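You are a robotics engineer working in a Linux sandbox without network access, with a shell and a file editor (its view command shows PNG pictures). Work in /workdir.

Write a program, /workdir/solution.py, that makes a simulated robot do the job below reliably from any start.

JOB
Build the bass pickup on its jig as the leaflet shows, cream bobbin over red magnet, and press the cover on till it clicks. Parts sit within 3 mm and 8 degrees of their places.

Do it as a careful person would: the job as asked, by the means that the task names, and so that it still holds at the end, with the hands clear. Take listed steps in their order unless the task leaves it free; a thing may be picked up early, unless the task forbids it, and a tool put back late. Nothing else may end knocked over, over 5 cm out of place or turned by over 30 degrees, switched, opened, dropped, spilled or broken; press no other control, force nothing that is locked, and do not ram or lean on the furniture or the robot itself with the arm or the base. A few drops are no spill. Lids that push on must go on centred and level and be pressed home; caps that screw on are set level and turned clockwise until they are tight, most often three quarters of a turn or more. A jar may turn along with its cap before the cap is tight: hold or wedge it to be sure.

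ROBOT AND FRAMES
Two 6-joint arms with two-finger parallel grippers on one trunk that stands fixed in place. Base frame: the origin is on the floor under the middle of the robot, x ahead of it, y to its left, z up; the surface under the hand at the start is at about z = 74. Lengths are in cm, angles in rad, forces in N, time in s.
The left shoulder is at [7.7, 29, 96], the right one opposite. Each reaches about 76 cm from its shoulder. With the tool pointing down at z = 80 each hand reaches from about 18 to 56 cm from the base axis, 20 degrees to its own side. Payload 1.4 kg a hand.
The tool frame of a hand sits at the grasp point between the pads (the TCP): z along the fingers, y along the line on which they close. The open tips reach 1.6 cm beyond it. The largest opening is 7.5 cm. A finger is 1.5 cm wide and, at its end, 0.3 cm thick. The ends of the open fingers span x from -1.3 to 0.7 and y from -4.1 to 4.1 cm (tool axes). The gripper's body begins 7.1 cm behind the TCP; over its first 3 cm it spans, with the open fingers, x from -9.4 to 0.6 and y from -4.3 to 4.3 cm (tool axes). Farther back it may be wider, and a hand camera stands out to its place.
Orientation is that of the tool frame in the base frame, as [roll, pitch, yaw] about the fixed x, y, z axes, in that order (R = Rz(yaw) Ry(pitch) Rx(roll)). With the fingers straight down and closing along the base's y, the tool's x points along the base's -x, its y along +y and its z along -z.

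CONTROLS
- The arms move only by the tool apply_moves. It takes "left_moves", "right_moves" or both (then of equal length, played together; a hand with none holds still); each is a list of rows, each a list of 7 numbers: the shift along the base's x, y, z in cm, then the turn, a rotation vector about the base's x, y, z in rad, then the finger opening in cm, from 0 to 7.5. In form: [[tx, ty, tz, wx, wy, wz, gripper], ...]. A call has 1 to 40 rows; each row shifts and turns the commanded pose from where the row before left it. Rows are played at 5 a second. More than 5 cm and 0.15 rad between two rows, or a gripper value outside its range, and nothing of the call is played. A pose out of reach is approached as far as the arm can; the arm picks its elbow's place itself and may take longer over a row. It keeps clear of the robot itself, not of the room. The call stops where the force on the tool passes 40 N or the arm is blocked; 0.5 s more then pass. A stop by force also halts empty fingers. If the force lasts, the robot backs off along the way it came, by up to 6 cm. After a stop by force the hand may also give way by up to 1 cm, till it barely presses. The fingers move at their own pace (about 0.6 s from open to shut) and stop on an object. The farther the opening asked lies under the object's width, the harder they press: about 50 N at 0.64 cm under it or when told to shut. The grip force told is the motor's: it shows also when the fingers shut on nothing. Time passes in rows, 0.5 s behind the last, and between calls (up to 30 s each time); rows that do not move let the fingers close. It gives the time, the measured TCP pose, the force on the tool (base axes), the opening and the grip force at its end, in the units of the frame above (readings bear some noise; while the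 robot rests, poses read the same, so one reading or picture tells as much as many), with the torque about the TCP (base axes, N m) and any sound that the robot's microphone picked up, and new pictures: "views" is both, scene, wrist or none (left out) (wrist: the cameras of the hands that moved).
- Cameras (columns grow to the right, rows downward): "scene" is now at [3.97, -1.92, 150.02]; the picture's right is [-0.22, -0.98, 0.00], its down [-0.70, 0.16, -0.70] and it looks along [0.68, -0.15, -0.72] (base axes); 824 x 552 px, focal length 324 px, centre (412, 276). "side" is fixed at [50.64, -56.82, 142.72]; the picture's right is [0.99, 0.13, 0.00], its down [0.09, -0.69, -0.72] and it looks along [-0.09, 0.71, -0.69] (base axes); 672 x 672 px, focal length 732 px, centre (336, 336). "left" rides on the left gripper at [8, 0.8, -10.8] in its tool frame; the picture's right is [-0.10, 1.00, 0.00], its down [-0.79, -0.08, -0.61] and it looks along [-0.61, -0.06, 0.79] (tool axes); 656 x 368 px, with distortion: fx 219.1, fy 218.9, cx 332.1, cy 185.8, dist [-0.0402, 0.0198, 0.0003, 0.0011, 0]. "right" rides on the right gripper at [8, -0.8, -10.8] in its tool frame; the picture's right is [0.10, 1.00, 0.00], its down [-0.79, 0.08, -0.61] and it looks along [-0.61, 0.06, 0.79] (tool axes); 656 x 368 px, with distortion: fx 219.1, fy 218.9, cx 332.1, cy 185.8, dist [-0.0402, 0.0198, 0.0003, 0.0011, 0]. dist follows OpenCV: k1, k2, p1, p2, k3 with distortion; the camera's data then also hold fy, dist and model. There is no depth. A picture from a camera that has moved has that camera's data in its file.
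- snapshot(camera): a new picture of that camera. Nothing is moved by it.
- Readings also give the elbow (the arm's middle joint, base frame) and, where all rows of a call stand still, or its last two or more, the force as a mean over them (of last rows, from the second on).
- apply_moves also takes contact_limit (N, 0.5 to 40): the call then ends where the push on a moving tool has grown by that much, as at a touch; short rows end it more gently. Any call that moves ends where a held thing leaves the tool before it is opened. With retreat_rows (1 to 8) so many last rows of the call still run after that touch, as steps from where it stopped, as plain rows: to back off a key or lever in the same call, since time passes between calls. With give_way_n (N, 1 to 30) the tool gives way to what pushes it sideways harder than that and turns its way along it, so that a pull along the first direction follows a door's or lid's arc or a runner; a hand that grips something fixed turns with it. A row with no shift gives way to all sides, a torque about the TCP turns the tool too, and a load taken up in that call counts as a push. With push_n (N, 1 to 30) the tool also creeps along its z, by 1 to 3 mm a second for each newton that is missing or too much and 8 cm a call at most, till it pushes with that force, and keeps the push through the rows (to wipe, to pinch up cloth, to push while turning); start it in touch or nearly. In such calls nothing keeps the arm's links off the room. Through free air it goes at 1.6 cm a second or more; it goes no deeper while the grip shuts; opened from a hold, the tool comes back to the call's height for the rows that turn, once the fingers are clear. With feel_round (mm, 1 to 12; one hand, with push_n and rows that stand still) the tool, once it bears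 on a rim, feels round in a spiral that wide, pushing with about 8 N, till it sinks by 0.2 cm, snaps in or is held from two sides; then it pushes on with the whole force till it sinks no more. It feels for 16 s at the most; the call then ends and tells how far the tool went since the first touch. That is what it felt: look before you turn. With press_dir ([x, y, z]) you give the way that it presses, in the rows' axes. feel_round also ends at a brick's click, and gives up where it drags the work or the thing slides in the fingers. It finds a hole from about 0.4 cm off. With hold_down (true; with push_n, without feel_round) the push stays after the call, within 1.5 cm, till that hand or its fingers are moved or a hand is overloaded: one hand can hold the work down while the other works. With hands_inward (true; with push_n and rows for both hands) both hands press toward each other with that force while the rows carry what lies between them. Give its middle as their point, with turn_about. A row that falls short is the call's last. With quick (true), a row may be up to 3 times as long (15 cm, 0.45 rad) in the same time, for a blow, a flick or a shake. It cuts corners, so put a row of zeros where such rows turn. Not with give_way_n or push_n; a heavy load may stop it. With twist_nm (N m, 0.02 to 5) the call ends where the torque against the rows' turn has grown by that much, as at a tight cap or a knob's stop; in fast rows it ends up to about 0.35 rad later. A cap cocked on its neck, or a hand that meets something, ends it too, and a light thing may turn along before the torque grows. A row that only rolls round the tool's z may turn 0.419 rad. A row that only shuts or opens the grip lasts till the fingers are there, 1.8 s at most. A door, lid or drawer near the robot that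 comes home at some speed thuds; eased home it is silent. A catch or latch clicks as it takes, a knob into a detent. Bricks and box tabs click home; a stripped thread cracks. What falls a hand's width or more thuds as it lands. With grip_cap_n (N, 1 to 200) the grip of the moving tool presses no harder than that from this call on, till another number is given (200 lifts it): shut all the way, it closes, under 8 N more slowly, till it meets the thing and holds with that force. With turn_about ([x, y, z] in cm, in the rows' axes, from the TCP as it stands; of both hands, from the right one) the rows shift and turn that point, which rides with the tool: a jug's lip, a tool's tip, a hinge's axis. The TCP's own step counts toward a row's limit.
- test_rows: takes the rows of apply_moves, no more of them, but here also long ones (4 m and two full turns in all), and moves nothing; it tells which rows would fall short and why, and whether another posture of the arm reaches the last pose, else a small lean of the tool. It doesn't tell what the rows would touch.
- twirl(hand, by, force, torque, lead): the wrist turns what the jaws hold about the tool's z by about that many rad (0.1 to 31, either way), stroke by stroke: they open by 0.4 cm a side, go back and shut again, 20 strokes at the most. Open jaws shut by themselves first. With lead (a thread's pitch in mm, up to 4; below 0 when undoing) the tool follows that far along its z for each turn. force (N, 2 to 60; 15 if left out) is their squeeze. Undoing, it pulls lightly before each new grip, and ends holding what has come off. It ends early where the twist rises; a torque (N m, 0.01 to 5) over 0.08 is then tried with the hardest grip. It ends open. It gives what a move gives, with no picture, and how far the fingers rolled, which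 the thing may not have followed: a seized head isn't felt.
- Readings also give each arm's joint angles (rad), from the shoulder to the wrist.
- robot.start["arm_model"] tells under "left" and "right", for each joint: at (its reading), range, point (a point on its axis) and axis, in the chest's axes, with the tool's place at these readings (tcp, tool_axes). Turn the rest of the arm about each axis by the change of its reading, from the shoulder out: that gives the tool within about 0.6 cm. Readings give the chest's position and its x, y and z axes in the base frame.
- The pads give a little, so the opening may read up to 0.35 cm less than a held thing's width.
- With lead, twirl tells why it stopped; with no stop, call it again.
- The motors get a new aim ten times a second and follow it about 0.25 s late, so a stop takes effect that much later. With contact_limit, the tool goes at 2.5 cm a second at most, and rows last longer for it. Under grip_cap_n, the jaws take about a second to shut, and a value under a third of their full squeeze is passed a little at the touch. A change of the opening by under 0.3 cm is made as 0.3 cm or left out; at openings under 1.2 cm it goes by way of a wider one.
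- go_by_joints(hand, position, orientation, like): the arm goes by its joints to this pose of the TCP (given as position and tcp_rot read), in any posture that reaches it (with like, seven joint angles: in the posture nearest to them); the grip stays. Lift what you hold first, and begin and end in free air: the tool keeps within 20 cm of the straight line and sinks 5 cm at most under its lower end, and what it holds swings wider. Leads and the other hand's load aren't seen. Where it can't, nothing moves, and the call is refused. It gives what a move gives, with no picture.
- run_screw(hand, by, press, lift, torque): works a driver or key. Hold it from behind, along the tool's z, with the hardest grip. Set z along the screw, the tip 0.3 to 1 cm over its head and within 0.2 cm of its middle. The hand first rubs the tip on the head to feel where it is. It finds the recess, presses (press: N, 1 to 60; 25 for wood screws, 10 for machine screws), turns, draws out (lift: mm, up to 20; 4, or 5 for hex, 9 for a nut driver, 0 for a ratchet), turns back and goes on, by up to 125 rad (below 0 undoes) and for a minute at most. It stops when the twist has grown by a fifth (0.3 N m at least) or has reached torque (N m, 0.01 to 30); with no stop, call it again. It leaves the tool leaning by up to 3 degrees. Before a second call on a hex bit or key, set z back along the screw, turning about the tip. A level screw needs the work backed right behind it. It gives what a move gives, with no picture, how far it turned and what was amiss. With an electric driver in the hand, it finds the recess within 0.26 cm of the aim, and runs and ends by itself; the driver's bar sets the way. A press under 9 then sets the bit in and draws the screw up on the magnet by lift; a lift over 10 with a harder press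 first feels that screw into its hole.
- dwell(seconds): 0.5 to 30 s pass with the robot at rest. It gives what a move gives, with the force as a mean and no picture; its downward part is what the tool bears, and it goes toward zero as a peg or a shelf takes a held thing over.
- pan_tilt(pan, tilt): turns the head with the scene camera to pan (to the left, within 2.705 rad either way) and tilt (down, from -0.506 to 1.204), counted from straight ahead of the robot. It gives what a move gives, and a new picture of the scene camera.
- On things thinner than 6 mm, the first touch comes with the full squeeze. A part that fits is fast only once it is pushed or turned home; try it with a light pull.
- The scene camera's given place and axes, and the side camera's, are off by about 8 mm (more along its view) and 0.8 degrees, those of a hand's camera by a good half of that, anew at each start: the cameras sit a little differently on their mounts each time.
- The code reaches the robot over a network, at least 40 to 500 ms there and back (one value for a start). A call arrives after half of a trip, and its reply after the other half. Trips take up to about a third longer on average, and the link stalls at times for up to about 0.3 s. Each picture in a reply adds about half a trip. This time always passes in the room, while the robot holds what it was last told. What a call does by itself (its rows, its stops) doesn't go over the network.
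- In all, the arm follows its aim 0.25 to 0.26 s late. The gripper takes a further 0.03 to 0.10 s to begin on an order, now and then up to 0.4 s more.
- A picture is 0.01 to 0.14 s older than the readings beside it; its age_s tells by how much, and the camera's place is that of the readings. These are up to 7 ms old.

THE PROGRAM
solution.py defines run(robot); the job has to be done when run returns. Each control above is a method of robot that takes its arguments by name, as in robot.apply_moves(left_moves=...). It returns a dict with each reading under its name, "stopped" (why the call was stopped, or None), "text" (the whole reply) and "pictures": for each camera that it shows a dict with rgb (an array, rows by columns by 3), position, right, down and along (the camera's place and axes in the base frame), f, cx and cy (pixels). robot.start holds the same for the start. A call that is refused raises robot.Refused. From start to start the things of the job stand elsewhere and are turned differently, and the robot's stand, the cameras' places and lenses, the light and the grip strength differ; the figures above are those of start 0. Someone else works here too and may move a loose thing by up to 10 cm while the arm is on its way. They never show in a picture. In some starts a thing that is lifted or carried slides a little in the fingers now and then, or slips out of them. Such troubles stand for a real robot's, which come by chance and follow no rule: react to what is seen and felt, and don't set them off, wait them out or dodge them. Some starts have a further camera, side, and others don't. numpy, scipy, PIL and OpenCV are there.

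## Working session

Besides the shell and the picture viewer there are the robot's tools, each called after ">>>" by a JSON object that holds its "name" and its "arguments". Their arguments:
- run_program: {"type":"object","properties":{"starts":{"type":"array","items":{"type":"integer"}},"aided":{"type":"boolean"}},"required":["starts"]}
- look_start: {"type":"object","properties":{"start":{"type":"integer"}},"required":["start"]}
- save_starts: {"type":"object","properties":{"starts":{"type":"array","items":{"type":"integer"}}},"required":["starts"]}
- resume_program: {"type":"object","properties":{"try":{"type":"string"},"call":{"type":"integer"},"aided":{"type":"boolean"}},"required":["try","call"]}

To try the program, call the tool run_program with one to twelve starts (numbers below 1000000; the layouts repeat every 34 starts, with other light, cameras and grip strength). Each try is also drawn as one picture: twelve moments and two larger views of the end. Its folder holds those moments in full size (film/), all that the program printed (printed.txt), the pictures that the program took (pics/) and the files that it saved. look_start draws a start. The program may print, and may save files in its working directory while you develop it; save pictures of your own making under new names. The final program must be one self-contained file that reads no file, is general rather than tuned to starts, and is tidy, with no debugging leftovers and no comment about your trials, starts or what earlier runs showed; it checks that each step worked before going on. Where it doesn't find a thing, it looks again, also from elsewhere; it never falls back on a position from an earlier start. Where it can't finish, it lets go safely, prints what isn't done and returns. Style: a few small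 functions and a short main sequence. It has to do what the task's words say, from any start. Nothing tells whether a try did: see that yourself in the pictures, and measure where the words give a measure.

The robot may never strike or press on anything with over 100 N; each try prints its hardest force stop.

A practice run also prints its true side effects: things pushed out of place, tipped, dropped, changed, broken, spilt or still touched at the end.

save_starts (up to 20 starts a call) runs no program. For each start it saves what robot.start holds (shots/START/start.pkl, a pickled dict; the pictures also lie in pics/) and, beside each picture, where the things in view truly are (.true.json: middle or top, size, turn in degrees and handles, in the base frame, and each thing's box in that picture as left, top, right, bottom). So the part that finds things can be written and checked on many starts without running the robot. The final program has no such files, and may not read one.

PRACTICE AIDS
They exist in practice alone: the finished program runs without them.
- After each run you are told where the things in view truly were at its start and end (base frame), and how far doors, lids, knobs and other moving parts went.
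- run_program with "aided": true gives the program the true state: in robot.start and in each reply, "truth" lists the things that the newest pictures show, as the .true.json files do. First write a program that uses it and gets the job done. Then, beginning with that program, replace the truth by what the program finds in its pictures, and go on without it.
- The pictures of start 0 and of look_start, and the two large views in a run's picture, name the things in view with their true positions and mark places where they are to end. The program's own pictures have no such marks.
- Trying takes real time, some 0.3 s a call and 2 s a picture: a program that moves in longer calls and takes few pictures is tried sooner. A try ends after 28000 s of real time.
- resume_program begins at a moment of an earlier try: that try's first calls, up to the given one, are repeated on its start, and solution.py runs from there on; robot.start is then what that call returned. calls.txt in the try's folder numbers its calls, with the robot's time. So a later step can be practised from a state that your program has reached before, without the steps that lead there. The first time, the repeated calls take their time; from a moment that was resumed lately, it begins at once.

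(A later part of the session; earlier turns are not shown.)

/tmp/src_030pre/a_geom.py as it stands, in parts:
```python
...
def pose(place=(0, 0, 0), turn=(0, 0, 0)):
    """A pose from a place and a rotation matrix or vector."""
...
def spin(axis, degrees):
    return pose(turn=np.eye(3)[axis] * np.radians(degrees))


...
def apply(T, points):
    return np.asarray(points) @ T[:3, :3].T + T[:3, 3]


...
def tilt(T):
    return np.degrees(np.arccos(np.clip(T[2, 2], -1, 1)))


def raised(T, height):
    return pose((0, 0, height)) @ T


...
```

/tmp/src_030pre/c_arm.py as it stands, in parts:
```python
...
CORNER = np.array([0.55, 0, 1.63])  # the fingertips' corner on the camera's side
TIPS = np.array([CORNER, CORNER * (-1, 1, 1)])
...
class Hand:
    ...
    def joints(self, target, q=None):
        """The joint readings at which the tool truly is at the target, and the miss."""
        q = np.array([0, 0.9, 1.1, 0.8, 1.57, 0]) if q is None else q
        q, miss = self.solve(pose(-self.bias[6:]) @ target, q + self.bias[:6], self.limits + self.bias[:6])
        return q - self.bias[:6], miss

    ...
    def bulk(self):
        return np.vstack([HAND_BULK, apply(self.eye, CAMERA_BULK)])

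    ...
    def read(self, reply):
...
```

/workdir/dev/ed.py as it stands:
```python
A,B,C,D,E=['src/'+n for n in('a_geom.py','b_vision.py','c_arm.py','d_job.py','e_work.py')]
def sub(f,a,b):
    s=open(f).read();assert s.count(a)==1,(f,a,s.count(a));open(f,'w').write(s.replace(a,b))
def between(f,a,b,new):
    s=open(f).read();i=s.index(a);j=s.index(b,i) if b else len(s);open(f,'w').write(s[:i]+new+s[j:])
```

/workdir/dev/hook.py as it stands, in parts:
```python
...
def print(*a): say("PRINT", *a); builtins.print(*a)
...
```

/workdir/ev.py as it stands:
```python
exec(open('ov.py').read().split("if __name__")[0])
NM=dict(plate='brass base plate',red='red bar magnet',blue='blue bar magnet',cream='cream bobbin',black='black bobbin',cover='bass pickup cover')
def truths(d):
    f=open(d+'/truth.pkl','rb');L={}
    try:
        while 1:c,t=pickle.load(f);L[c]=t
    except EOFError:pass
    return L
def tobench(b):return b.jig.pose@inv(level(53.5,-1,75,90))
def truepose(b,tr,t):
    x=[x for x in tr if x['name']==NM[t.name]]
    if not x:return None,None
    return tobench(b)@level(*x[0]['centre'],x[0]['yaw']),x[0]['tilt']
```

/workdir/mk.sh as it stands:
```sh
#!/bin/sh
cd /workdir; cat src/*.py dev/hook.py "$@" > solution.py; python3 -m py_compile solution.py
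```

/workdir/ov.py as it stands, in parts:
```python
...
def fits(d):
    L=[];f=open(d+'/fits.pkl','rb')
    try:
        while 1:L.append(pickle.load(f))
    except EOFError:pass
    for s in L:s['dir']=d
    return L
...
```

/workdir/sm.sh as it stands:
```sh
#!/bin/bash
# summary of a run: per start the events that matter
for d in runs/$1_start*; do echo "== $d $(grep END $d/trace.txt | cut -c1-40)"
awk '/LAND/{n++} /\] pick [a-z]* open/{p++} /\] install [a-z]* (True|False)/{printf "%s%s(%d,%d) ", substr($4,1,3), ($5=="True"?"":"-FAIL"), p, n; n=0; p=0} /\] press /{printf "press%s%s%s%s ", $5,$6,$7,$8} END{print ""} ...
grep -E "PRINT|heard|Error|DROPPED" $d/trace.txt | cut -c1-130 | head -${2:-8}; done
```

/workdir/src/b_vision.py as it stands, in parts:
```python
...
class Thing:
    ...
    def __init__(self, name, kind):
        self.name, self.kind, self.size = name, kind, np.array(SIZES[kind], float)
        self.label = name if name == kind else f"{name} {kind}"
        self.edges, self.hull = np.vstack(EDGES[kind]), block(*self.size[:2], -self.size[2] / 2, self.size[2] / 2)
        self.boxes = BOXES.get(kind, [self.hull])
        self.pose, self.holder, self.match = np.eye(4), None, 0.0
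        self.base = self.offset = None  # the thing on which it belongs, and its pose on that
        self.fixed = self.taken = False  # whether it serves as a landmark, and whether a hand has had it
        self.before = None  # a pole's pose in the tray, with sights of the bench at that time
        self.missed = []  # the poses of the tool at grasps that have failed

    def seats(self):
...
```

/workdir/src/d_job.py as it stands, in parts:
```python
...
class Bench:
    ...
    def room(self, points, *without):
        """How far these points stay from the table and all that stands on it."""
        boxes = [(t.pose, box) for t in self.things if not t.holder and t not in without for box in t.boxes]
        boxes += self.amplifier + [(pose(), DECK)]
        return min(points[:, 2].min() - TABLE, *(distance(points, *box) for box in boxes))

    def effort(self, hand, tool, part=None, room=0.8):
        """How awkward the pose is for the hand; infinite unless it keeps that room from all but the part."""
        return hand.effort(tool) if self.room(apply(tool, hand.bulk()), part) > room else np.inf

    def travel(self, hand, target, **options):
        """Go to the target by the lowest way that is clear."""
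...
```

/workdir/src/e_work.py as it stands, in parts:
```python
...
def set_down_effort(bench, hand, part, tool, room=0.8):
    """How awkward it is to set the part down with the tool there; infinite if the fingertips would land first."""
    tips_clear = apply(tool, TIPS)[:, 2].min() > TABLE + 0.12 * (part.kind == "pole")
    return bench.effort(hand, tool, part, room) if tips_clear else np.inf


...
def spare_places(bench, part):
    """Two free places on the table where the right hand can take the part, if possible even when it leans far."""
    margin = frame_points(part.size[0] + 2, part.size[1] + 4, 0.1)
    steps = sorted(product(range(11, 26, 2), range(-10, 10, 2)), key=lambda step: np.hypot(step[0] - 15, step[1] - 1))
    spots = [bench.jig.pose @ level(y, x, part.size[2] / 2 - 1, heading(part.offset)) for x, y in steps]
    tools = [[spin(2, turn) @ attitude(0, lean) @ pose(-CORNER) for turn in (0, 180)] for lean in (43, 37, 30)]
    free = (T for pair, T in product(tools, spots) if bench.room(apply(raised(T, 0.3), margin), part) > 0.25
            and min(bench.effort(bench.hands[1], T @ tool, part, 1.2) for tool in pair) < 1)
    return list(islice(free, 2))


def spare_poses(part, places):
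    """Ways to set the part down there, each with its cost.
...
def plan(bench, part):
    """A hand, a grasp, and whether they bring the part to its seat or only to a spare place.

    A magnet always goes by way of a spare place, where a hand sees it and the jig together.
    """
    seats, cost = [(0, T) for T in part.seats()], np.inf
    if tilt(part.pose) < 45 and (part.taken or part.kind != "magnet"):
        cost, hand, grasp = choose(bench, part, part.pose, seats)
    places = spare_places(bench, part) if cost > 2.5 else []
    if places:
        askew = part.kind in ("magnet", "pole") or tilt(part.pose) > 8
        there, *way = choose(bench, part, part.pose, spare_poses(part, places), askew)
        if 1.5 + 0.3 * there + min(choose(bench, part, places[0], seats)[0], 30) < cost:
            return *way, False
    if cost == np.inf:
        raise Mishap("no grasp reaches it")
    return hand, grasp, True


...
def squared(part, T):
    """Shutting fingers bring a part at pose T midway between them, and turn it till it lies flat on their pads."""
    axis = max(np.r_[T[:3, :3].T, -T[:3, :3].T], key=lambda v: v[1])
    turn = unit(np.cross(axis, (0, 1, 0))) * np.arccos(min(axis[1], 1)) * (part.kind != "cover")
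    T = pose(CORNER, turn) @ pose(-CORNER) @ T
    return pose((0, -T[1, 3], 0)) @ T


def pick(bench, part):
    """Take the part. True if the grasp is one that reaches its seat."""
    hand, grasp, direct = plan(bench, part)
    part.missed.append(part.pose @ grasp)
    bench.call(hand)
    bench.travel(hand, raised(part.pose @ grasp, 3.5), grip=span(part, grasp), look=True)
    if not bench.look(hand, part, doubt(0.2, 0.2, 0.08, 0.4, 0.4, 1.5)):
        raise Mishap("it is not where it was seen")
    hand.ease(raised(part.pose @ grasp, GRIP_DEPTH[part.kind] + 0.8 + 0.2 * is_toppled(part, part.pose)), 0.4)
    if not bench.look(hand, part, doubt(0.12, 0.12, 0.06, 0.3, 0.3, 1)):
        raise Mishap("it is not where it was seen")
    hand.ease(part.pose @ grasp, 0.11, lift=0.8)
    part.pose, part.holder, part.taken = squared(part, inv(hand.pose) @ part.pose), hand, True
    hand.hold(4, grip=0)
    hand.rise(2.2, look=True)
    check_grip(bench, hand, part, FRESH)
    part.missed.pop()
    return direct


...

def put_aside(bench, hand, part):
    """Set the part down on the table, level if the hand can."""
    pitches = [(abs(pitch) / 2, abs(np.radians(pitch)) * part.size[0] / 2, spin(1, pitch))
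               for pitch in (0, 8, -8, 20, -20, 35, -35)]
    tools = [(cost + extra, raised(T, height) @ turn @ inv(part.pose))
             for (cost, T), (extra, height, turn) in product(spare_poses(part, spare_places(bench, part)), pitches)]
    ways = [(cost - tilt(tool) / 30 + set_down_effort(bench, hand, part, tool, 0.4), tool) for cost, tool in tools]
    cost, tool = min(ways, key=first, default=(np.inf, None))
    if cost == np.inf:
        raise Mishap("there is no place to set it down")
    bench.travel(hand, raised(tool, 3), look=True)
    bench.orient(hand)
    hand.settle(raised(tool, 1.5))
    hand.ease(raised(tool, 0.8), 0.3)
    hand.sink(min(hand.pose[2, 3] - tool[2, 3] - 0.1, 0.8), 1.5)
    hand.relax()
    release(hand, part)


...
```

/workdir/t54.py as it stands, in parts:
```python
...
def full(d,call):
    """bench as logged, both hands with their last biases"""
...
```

```bash
cd /workdir; cp -r src /tmp/src_032; ./sm.sh 032 0 | grep -v "^==" | cut -c1-200; grep -n -A12 "install red True" runs/032_start96/trace.txt | cut -c1-190; cat > t69.py <<'E'
exec(open('t54.py').read().split("if __name__")[0])
d='runs/032_start96';F=fits(d);print([(x['call'],x['thing']) for x in F][-12:])
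c=[x for x in F if x['thing']==5][-1]['call']
b=full(d,c);t=b.parts[2];H=t.holder;H.opening=0.5
print(H.side,t.pose.round(2),apply(inv(t.pose),CORNER))
P=spare_places(b,t);print([p[:3,3] for p in P])
for cost,T in spare_poses(t,P):
    tool=T@inv(t.pose);print(T[:3,3].round(1),round(tilt(tool)),apply(tool,TIPS)[:,2].min().round(2),round(b.room(apply(tool,H.bulk()),t),2),round(H.effort(tool),1),np.degrees(H.joints(tool)[0]).round())
E
python3 t69.py
```

```text
pla(1,2) red(2,1) blu(2,2) cre(1,1) bla(1,2) pol(1,1) pol(1,1) pol(1,1) pol(1,1) pol(1,1) pol(1,1) pol(1,1) pol(1,2) cov(1,1) press(True,('l',23.2,11.6)) 
pla(1,1) red(2,1) blu(2,2) cre(1,2) bla(1,1) pol(1,1) pol(1,1) pol(1,1) pol(1,2) pol(1,1) pol(1,1) pol(1,1) pol(1,1) cov(1,1) press(True,('l',21.5,11.2)) 
pla(1,2) red(2,1) blu(2,2) cre(1,1) bla(1,1) pol(1,1) pol(1,1) pol(1,1) pol(1,2) pol(1,1) pol(1,1) pol(1,1) pol(1,2) cov(1,1) press(True,('l',24.1,11.2)) 
pla(1,1) red(2,1) blu(2,1) cre(1,3) bla(1,1) pol(1,1) pol(1,1) pol(1,1) pol(1,1) pol(1,1) pol(1,1) pol(1,1) pol(1,1) cov(1,1) press(True,('l',21.9,10.2)) 
pla(1,1) red(2,2) blu(2,3) cre(1,2) bla(1,1) pol(1,1) pol(1,1) pol(1,1) pol(1,2) pol(1,1) pol(1,2) pol(1,1) pol(1,1) cov(1,1) press(True,('l',20.6,10.3)) 
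pla(1,1) red(3,6) blu(2,1) cre(1,1) bla(1,1) pol(1,1) pol(1,1) pol(1,1) pol(1,1) pol(1,1) pol(1,1) pol(1,2) pol(1,1) cov(1,1) press(True,('l',22.2,11.2)) 
pla(1,1) red(2,1) blu(2,1) cre(1,1) bla(1,1) pol(1,1) pol(1,1) pol(1,1) pol(1,2) pol(1,1) pol(1,1) pol(1,1) pol(1,1) cov(1,1) press(True,('l',21.1,9.8)) 
pla(1,2) red(2,1) blu(2,1) cre(1,2) bla(1,2) pol(1,1) pol(1,1) pol(1,2) pol(1,1) pol(1,2) pol(1,1) pol(1,1) pol(1,1) cov(1,1) press(True,('l',20.7,10.7)) 
pla(1,1) red(2,1) 
pla(1,2) red(2,1) blu(2,1) cre(1,2) bla(1,4) pol(1,1) pol(1,4) pol(1,1) pol(1,2) pol(1,1) pol(1,1) pol(1,1) pol(1,1) cov(1,2) press(True,('l',21.7,10.6)) 
pla(1,2) red(2,1) blu(2,1) cre(1,1) bla(1,1) pol(1,1) pol(1,1) pol(1,1) pol(1,1) pol(1,1) pol(1,1) pol(1,1) pol(1,2) cov(1,1) press(True,('l',20.1,10.3)) 
pla(1,2) red(2,1) blu(2,1) cre(1,4) bla(1,2) pol(1,1) pol(1,1) pol(1,1) pol(1,1) pol(1,1) pol(1,1) pol(1,1) pol(1,1) cov(1,2) press(True,('l',22.0,10.2)) 
37:[79 236s] install red True
38-[85 254s]   l blue 0.71#1(0.58) [0.64/227 dh 0.16] d 0.16/90.0 at[56.31 17.08 74.49] 117 90
39-[85 254s] plan blue left False tilt 18 yaw -42 at [-1.8   0.18 -0.  ] q [ 20.  60.  64.  37.  96. -26.]
40-[86 273s]   l blue 0.76#0 [0.66/370 dh 0.44] d 0.09/0.2 at[56.24 17.04 74.53] 118 90
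41-[89 281s]   l blue 0.71#0 [0.64/271 dh 0.08] d 0.03/0.2 at[56.24 17.03 74.5 ] 117 90
42-[92 289s]   l blue* 0.77#0 [0.66/351 dh 0.23] d 0.06/0.8 
43-[92 289s] pick blue open 0.47 corner [-1.85  0.08 -0.05]
44-[92 289s] put_aside MISHAP there is no place to set it down
45-[92 289s] PRINT blue magnet: there is no place to set it down; trying again
46-[93 292s] put_aside MISHAP there is no place to set it down
47-[93 292s] PRINT blue magnet: there is no place to set it down; trying again
48-[94 294s] put_aside MISHAP there is no place to set it down
49-[94 294s] PRINT blue magnet: there is no place to set it down; trying again
[(79, 0), (79, 4), (83, 0), (85, 0), (85, 2), (85, 5), (86, 0), (86, 5), (89, 0), (89, 5), (92, 0), (92, 5)]
left [[ 0.98 -0.21 -0.01  2.37]
 [ 0.01 -0.01  1.    0.06]
 [-0.21 -0.98 -0.01  1.32]
 [ 0.    0.    0.    1.  ]] [-1.85  0.08 -0.05]
[array([32.6, -2.2, 74.3]), array([32.6, -0.2, 74.3])]
[32.6 -2.2 74.7] 137 74.73 -3.48 0.0 [ 69.  39. 121. -12. 124. -35.]
[32.6 -2.2 74.7] 44 74.44 -24.16 inf [ 79.  80. 104. -84. 172. -83.]
[32.6 -2.2 74.7] 136 74.79 3.01 inf [ 42.  78.  37.  84.  55. -50.]
[32.6 -2.2 74.7] 43 74.49 -24.53 inf [ 31.  98.  39.  84.   8. -14.]
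[32.6 -2.2 74.7] 137 74.73 3.14 inf [ 37.  65.  63.  84.  79. 115.]
[32.6 -2.2 74.7] 44 74.44 -24.16 inf [ 26.  80.  77.  84.  31. 115.]
[32.6 -2.2 74.7] 136 74.79 -3.87 inf [ 58.  30. 145. -31. 128. 115.]
[32.6 -2.2 74.7] 43 74.49 -24.53 inf [ 73.  70. 132. -84. 172. 115.]
[32.6 -0.2 74.7] 137 74.73 -3.48 0.0 [ 68.  36. 126. -15. 123. -36.]
[32.6 -0.2 74.7] 44 74.44 -24.16 inf [ 79.  78. 109. -84. 172. -80.]
[32.6 -0.2 74.7] 136 74.79 3.01 inf [ 40.  75.  43.  84.  56. -53.]
[32.6 -0.2 74.7] 43 74.49 -24.53 inf [ 29.  96.  46.  84.   8. -18.]
[32.6 -0.2 74.7] 137 74.73 3.14 inf [ 35.  65.  65.  84.  80. 115.]
[32.6 -0.2 74.7] 44 74.44 -24.16 inf [ 23.  79.  80.  84.  35. 115.]
[32.6 -0.2 74.7] 136 74.79 -3.87 inf [ 56.  29. 149. -33. 127. 115.]
[32.6 -0.2 74.7] 43 74.49 -24.53 inf [ 72.  69. 135. -84. 172. 115.]
```

```bash
cd /workdir && python3 - <<'E'
exec(open('dev/ed.py').read())
sub(E,'''    """Two free places on the table where the right hand can take the part, if possible even when it leans far."""''',
'''    """Free places on the table where the right hand can take the part, first those where it can lean far."""''')
sub(E,'''    free = (T for pair, T in product(tools, spots) if bench.room(apply(raised(T, 0.3), margin), part) > 0.25
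            and min(bench.effort(bench.hands[1], T @ tool, part, 1.2) for tool in pair) < 1)
    return list(islice(free, 2))
''','''    return (T for pair, T in product(tools, spots) if bench.room(apply(raised(T, 0.3), margin), part) > 0.25
            and min(bench.effort(bench.hands[1], T @ tool, part, 1.2) for tool in pair) < 1)
''')
sub(E,"places = spare_places(bench, part) if cost > 2.5 else []","places = list(islice(spare_places(bench, part), 2)) if cost > 2.5 else []")
between(E,'def put_aside(','    bench.travel(hand, raised(tool, 3), look=True)','''def way_down(bench, hand, part):
    """Where the tool sets the held part on the table, level if it can; failing that, where it took the part."""
    pitches = [(abs(pitch) / 2, abs(np.radians(pitch)) * part.size[0] / 2, spin(1, pitch))
               for pitch in (0, 8, -8, 20, -20, 35, -35)]
    places = spare_places(bench, part)
    for pair in zip(places, places):
        tools = [(cost + extra, raised(T, height) @ turn @ inv(part.pose))
                 for (cost, T), (extra, height, turn) in product(spare_poses(part, pair), pitches)]
        cost, tool = min(((cost - tilt(tool) / 30 + set_down_effort(bench, hand, part, tool, 0.4), tool)
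                          for cost, tool in tools), key=first)
        if cost < np.inf:
            return tool
    return part.taken_at


def put_aside(bench, hand, part):
    tool = way_down(bench, hand, part)
''')
sub(E,"part.pose, part.holder, part.taken = squared(part, inv(hand.pose) @ part.pose), hand, True","part.pose, part.holder, part.taken, part.taken_at = squared(part, inv(hand.pose) @ part.pose), hand, True, hand.pose")
sub(B,'''        self.missed = []  # the poses of the tool at grasps that have failed
''','''        self.taken_at, self.missed = None, []  # the poses of the tool at the last grasp, and at those that have failed
''')
E
./mk.sh; grep -n -A28 "^def way_down" src/e_work.py; awk 'length>120' src/*.py
cat > t69.py <<'E'
exec(open('t54.py').read().split("if __name__")[0])
import time
d='runs/032_start96';b=full(d,92);t=b.parts[2];H=t.holder;H.opening=0.5
t0=time.time();T=way_down(b,H,t);print(time.time()-t0,T[:3,3],tilt(T),(T@t.pose).round(2),np.degrees(H.joints(T)[0]).round())
E
python3 t69.py;  grep -A40 "install plate True" runs/032_start94/trace.txt | grep -E "LAND|OFF|release|plan" | cut -c1-170
```

```text
187:def way_down(bench, hand, part):
188-    """Where the tool sets the held part on the table, level if it can; failing that, where it took the part."""
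189-    pitches = [(abs(pitch) / 2, abs(np.radians(pitch)) * part.size[0] / 2, spin(1, pitch))
190-               for pitch in (0, 8, -8, 20, -20, 35, -35)]
191-    places = spare_places(bench, part)
192-    for pair in zip(places, places):
193-        tools = [(cost + extra, raised(T, height) @ turn @ inv(part.pose))
194-                 for (cost, T), (extra, height, turn) in product(spare_poses(part, pair), pitches)]
195-        cost, tool = min(((cost - tilt(tool) / 30 + set_down_effort(bench, hand, part, tool, 0.4), tool)
196-                          for cost, tool in tools), key=first)
197-        if cost < np.inf:
198-            return tool
199-    return part.taken_at
200-
201-
202-def put_aside(bench, hand, part):
203-    tool = way_down(bench, hand, part)
204-    bench.travel(hand, raised(tool, 3), look=True)
205-    bench.orient(hand)
206-    hand.settle(raised(tool, 1.5))
207-    hand.ease(raised(tool, 0.8), 0.3)
208-    hand.sink(min(hand.pose[2, 3] - tool[2, 3] - 0.1, 0.8), 1.5)
209-    hand.relax()
210-    release(hand, part)
211-
212-
213-def hover(bench, hand, part, aim, aside):
214-    """Settle over the part's seat till the picture shows it that far aside. False if it never does."""
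215-    for tolerance in (0.06, 0.07, 0.09, 0.12, 0.2):
0.7096903324127197 [34.65  2.11 77.46] 143.24808685360273 [[-0.43  0.67  0.61 32.6 ]
 [ 0.82 -0.    0.57  3.8 ]
 [ 0.38  0.74 -0.55 76.9 ]
 [ 0.    0.    0.    1.  ]] [ 35.  72.  47.  83.  64. -23.]
[41 115s] plan red right False tilt 37 yaw 90 at [ 0.    0.18 -0.  ] q [ 44.  67.  55.  24.  72. -42.]
[59 167s]   release [-0.02  0.   -0.12] [0.15 0.24 2.75] sag [  1.  -3. -14.   6.  -6.   2.]
[62 172s] plan red right True tilt 35 yaw 88 at [ 0.    0.   -0.12] q [ 45.  34. 119.  -1.  66. -33.]
[74 206s]   LAND [0.69/266 dh 0.08] 0.14/-0.00 0.12/0.06 0.12/0.18 0.08/-0.01 from [-0.03  0.06  1.54] to [-0.02  0.06  0.06 -0.29  0.03  0.11] F2.4
[77 210s]   release [-0.04 -0.01 -0.22] [0.16 0.11 2.53] sag [ 1. -6. -1. -2. -3.  1.]
[80 216s]   r red 0.69#4(0.75) [0.78/359 dh 0.12] d 0.11/2.6 OFF[-0.02  0.1   0.    0.    0.01  0.17]
[86 232s] plan blue left False tilt 25 yaw -78 at [-2.6   0.   -0.12] q [ 18.  67.  49.  52.  71. -60.]
[100 270s]   release [ 0.    0.01 -0.02] [ 0.47 -0.48  3.04] sag [  2.  -2. -16.   7.  -4.   4.]
[103 275s] plan blue right True tilt 42 yaw 90 at [ 0.    0.   -0.12] q [ 43.  34. 124. -10.  59. -35.]
[121 328s]   LAND [0.65/262 dh 0.10] 0.07/0.07 0.30/-0.06 0.27/0.29 0.03/-0.01 from [-0.05  0.    1.54] to [ 0.   -0.03  0.1   0.25 -0.28  0.1 ] F4.1
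[124 332s]   release [-0.   -0.09 -0.08] [0.23 0.01 2.81] sag [ -1.  -2. -11.   5.  -7.   2.]
[127 338s]   r blue 0.79#4(0.82) [0.77/354 dh 0.17] d 0.25/0.2 OFF[ 0.04  0.08  0.    0.03 -0.   -0.1 ]
[129 342s] plan cream right True tilt 35 yaw 98 at [0.   0.   0.18] q [ 34.  50.  85.  27.  58. -56.]
```

```bash
cd /workdir && python3 - <<'E'
exec(open('dev/ed.py').read())
between(E,'''    places = spare_places(bench, part)
    for pair''','def put_aside','''    best = (np.inf, part.taken_at)
    for count, place in enumerate(islice(spare_places(bench, part), 60)):
        for (cost, T), (extra, height, turn) in product(spare_poses(part, [place]), pitches):
            tool = raised(T, height) @ turn @ inv(part.pose)
            cost += extra - tilt(tool) / 30 + set_down_effort(bench, hand, part, tool, 0.4)
            best = min(best, (cost, tool), key=first)
        if count > 0 and best[0] < 2:
            break
    return best[1]


''')
E
./mk.sh; python3 t69.py;  grep -A70 "install plate True" runs/032_start93/trace.txt | grep -E "LAND|OFF|release|plan" | cut -c1-170 | head -20
```

```text
1.8161036968231201 [31.78  1.76 76.05] 136.0370659738438 [[ 0.    0.67  0.74 30.6 ]
 [ 1.   -0.   -0.    3.8 ]
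 [-0.    0.74 -0.67 74.7 ]
 [ 0.    0.    0.    1.  ]] [ 38.  68.  59.  80.  57. -58.]
[43 123s] plan red left False tilt 10 yaw -88 at [ 0.    0.   -0.12] q [ 23.  56.  68.  49.  84. -64.]
[59 165s]   release [-0.05 -0.01 -0.05] [ 0.41 -0.48  3.02] sag [  3.   1. -18.   9.   0.   3.]
[62 169s] plan red right True tilt 30 yaw 89 at [ 0.    0.   -0.12] q [ 52.  36. 112.   5.  72. -30.]
[78 216s]   LAND [0.77/264 dh 0.12] 0.04/-0.13 0.18/-0.19 0.14/0.18 0.05/-0.15 from [-0.05 -0.03  1.42] to [ 0.22  0.    1.13  0.7  -0.55 -0.08] F7.4
[80 222s]   LAND [0.77/265 dh 0.13] 0.07/0.06 from [-0.18 -0.08  1.52] to [-0.04 -0.03  1.05  0.3  -0.37 -0.42] F6.3
[85 238s]   LAND [0.75/267 dh 0.03] 0.15/0.08 0.15/-0.06 0.12/-0.04 0.10/-0.15 from [-0.21 -0.1   1.41] to [-0.13 -0.01  0.1   0.65  0.07  0.22] F4.5
[90 254s]   LAND [0.73/268 dh 0.04] 0.20/0.16 0.16/-0.37 0.23/0.21 0.08/-0.10 from [-0.07 -0.18  1.45] to [ 0.07 -0.    0.1   0.31 -0.28 -0.1 ] F2.4
[95 267s]   LAND [0.73/270 dh 0.10] 0.19/-0.27 0.17/0.41 0.04/0.01 from [-0.2   0.13  1.55] to [-0.12  0.05  0.11  0.4  -0.04  0.04] F3.0
[103 286s]   release [ 0. -0. -0.] [0.5  0.21 3.  ] sag [ -1.  -6. -17.  17.  -2.  -6.]
[106 291s] plan red right True tilt 30 yaw 91 at [ 0.    0.   -0.12] q [ 28.  30. 122.  11.  63. -56.]
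[118 325s]   LAND [0.76/262 dh 0.07] 0.16/0.04 0.21/-0.35 0.07/0.32 0.03/-0.09 from [-0.05 -0.02  1.47] to [-0.04 -0.09  0.02  0.14  0.17 -0.09] F3.4
[121 330s]   release [-0.02  0.01 -0.02] [0.07 0.11 2.82] sag [  0.   8. -40.  31.  -1.  -5.]
[124 336s]   r red 0.67#4(0.66) [0.78/365 dh 0.10] d 0.10/0.3 OFF[-0.01 -0.1   0.01  0.01  0.   -0.1 ]
[130 351s] plan blue left False tilt 30 yaw -90 at [ 0.    0.   -0.12] q [ 14.  60.  62.  49.  64. -74.]
[148 399s]   release [-0.03 -0.02 -0.01] [ 0.42 -0.38  2.97] sag [  4.   1. -22.  11.  -2.   1.]
[151 404s] plan blue right True tilt 40 yaw 90 at [ 0.    0.   -0.12] q [ 24.  30. 127.   2.  54. -57.]
[166 448s]   LAND [0.71/263 dh 0.07] 0.10/0.07 0.04/0.08 0.10/-0.35 0.02/0.00 from [-0.03  0.01  1.58] to [ 0.03  0.02  0.08  0.1  -0.12  0.07] F2.7
[169 452s]   release [0.17 0.1  0.05] [0.29 0.24 3.09] sag [-1. -9. -9.  3. -6.  4.]
[172 458s]   r blue 0.81#4(0.85) [0.78/358 dh 0.09] d 0.20/0.0 OFF[ 0.04 -0.07  0.01 -0.01  0.    0.22]
[174 462s] plan cream right True tilt 30 yaw 84 at [0.   0.   0.18] q [ 36.  43.  97.  17.  68. -41.]
```

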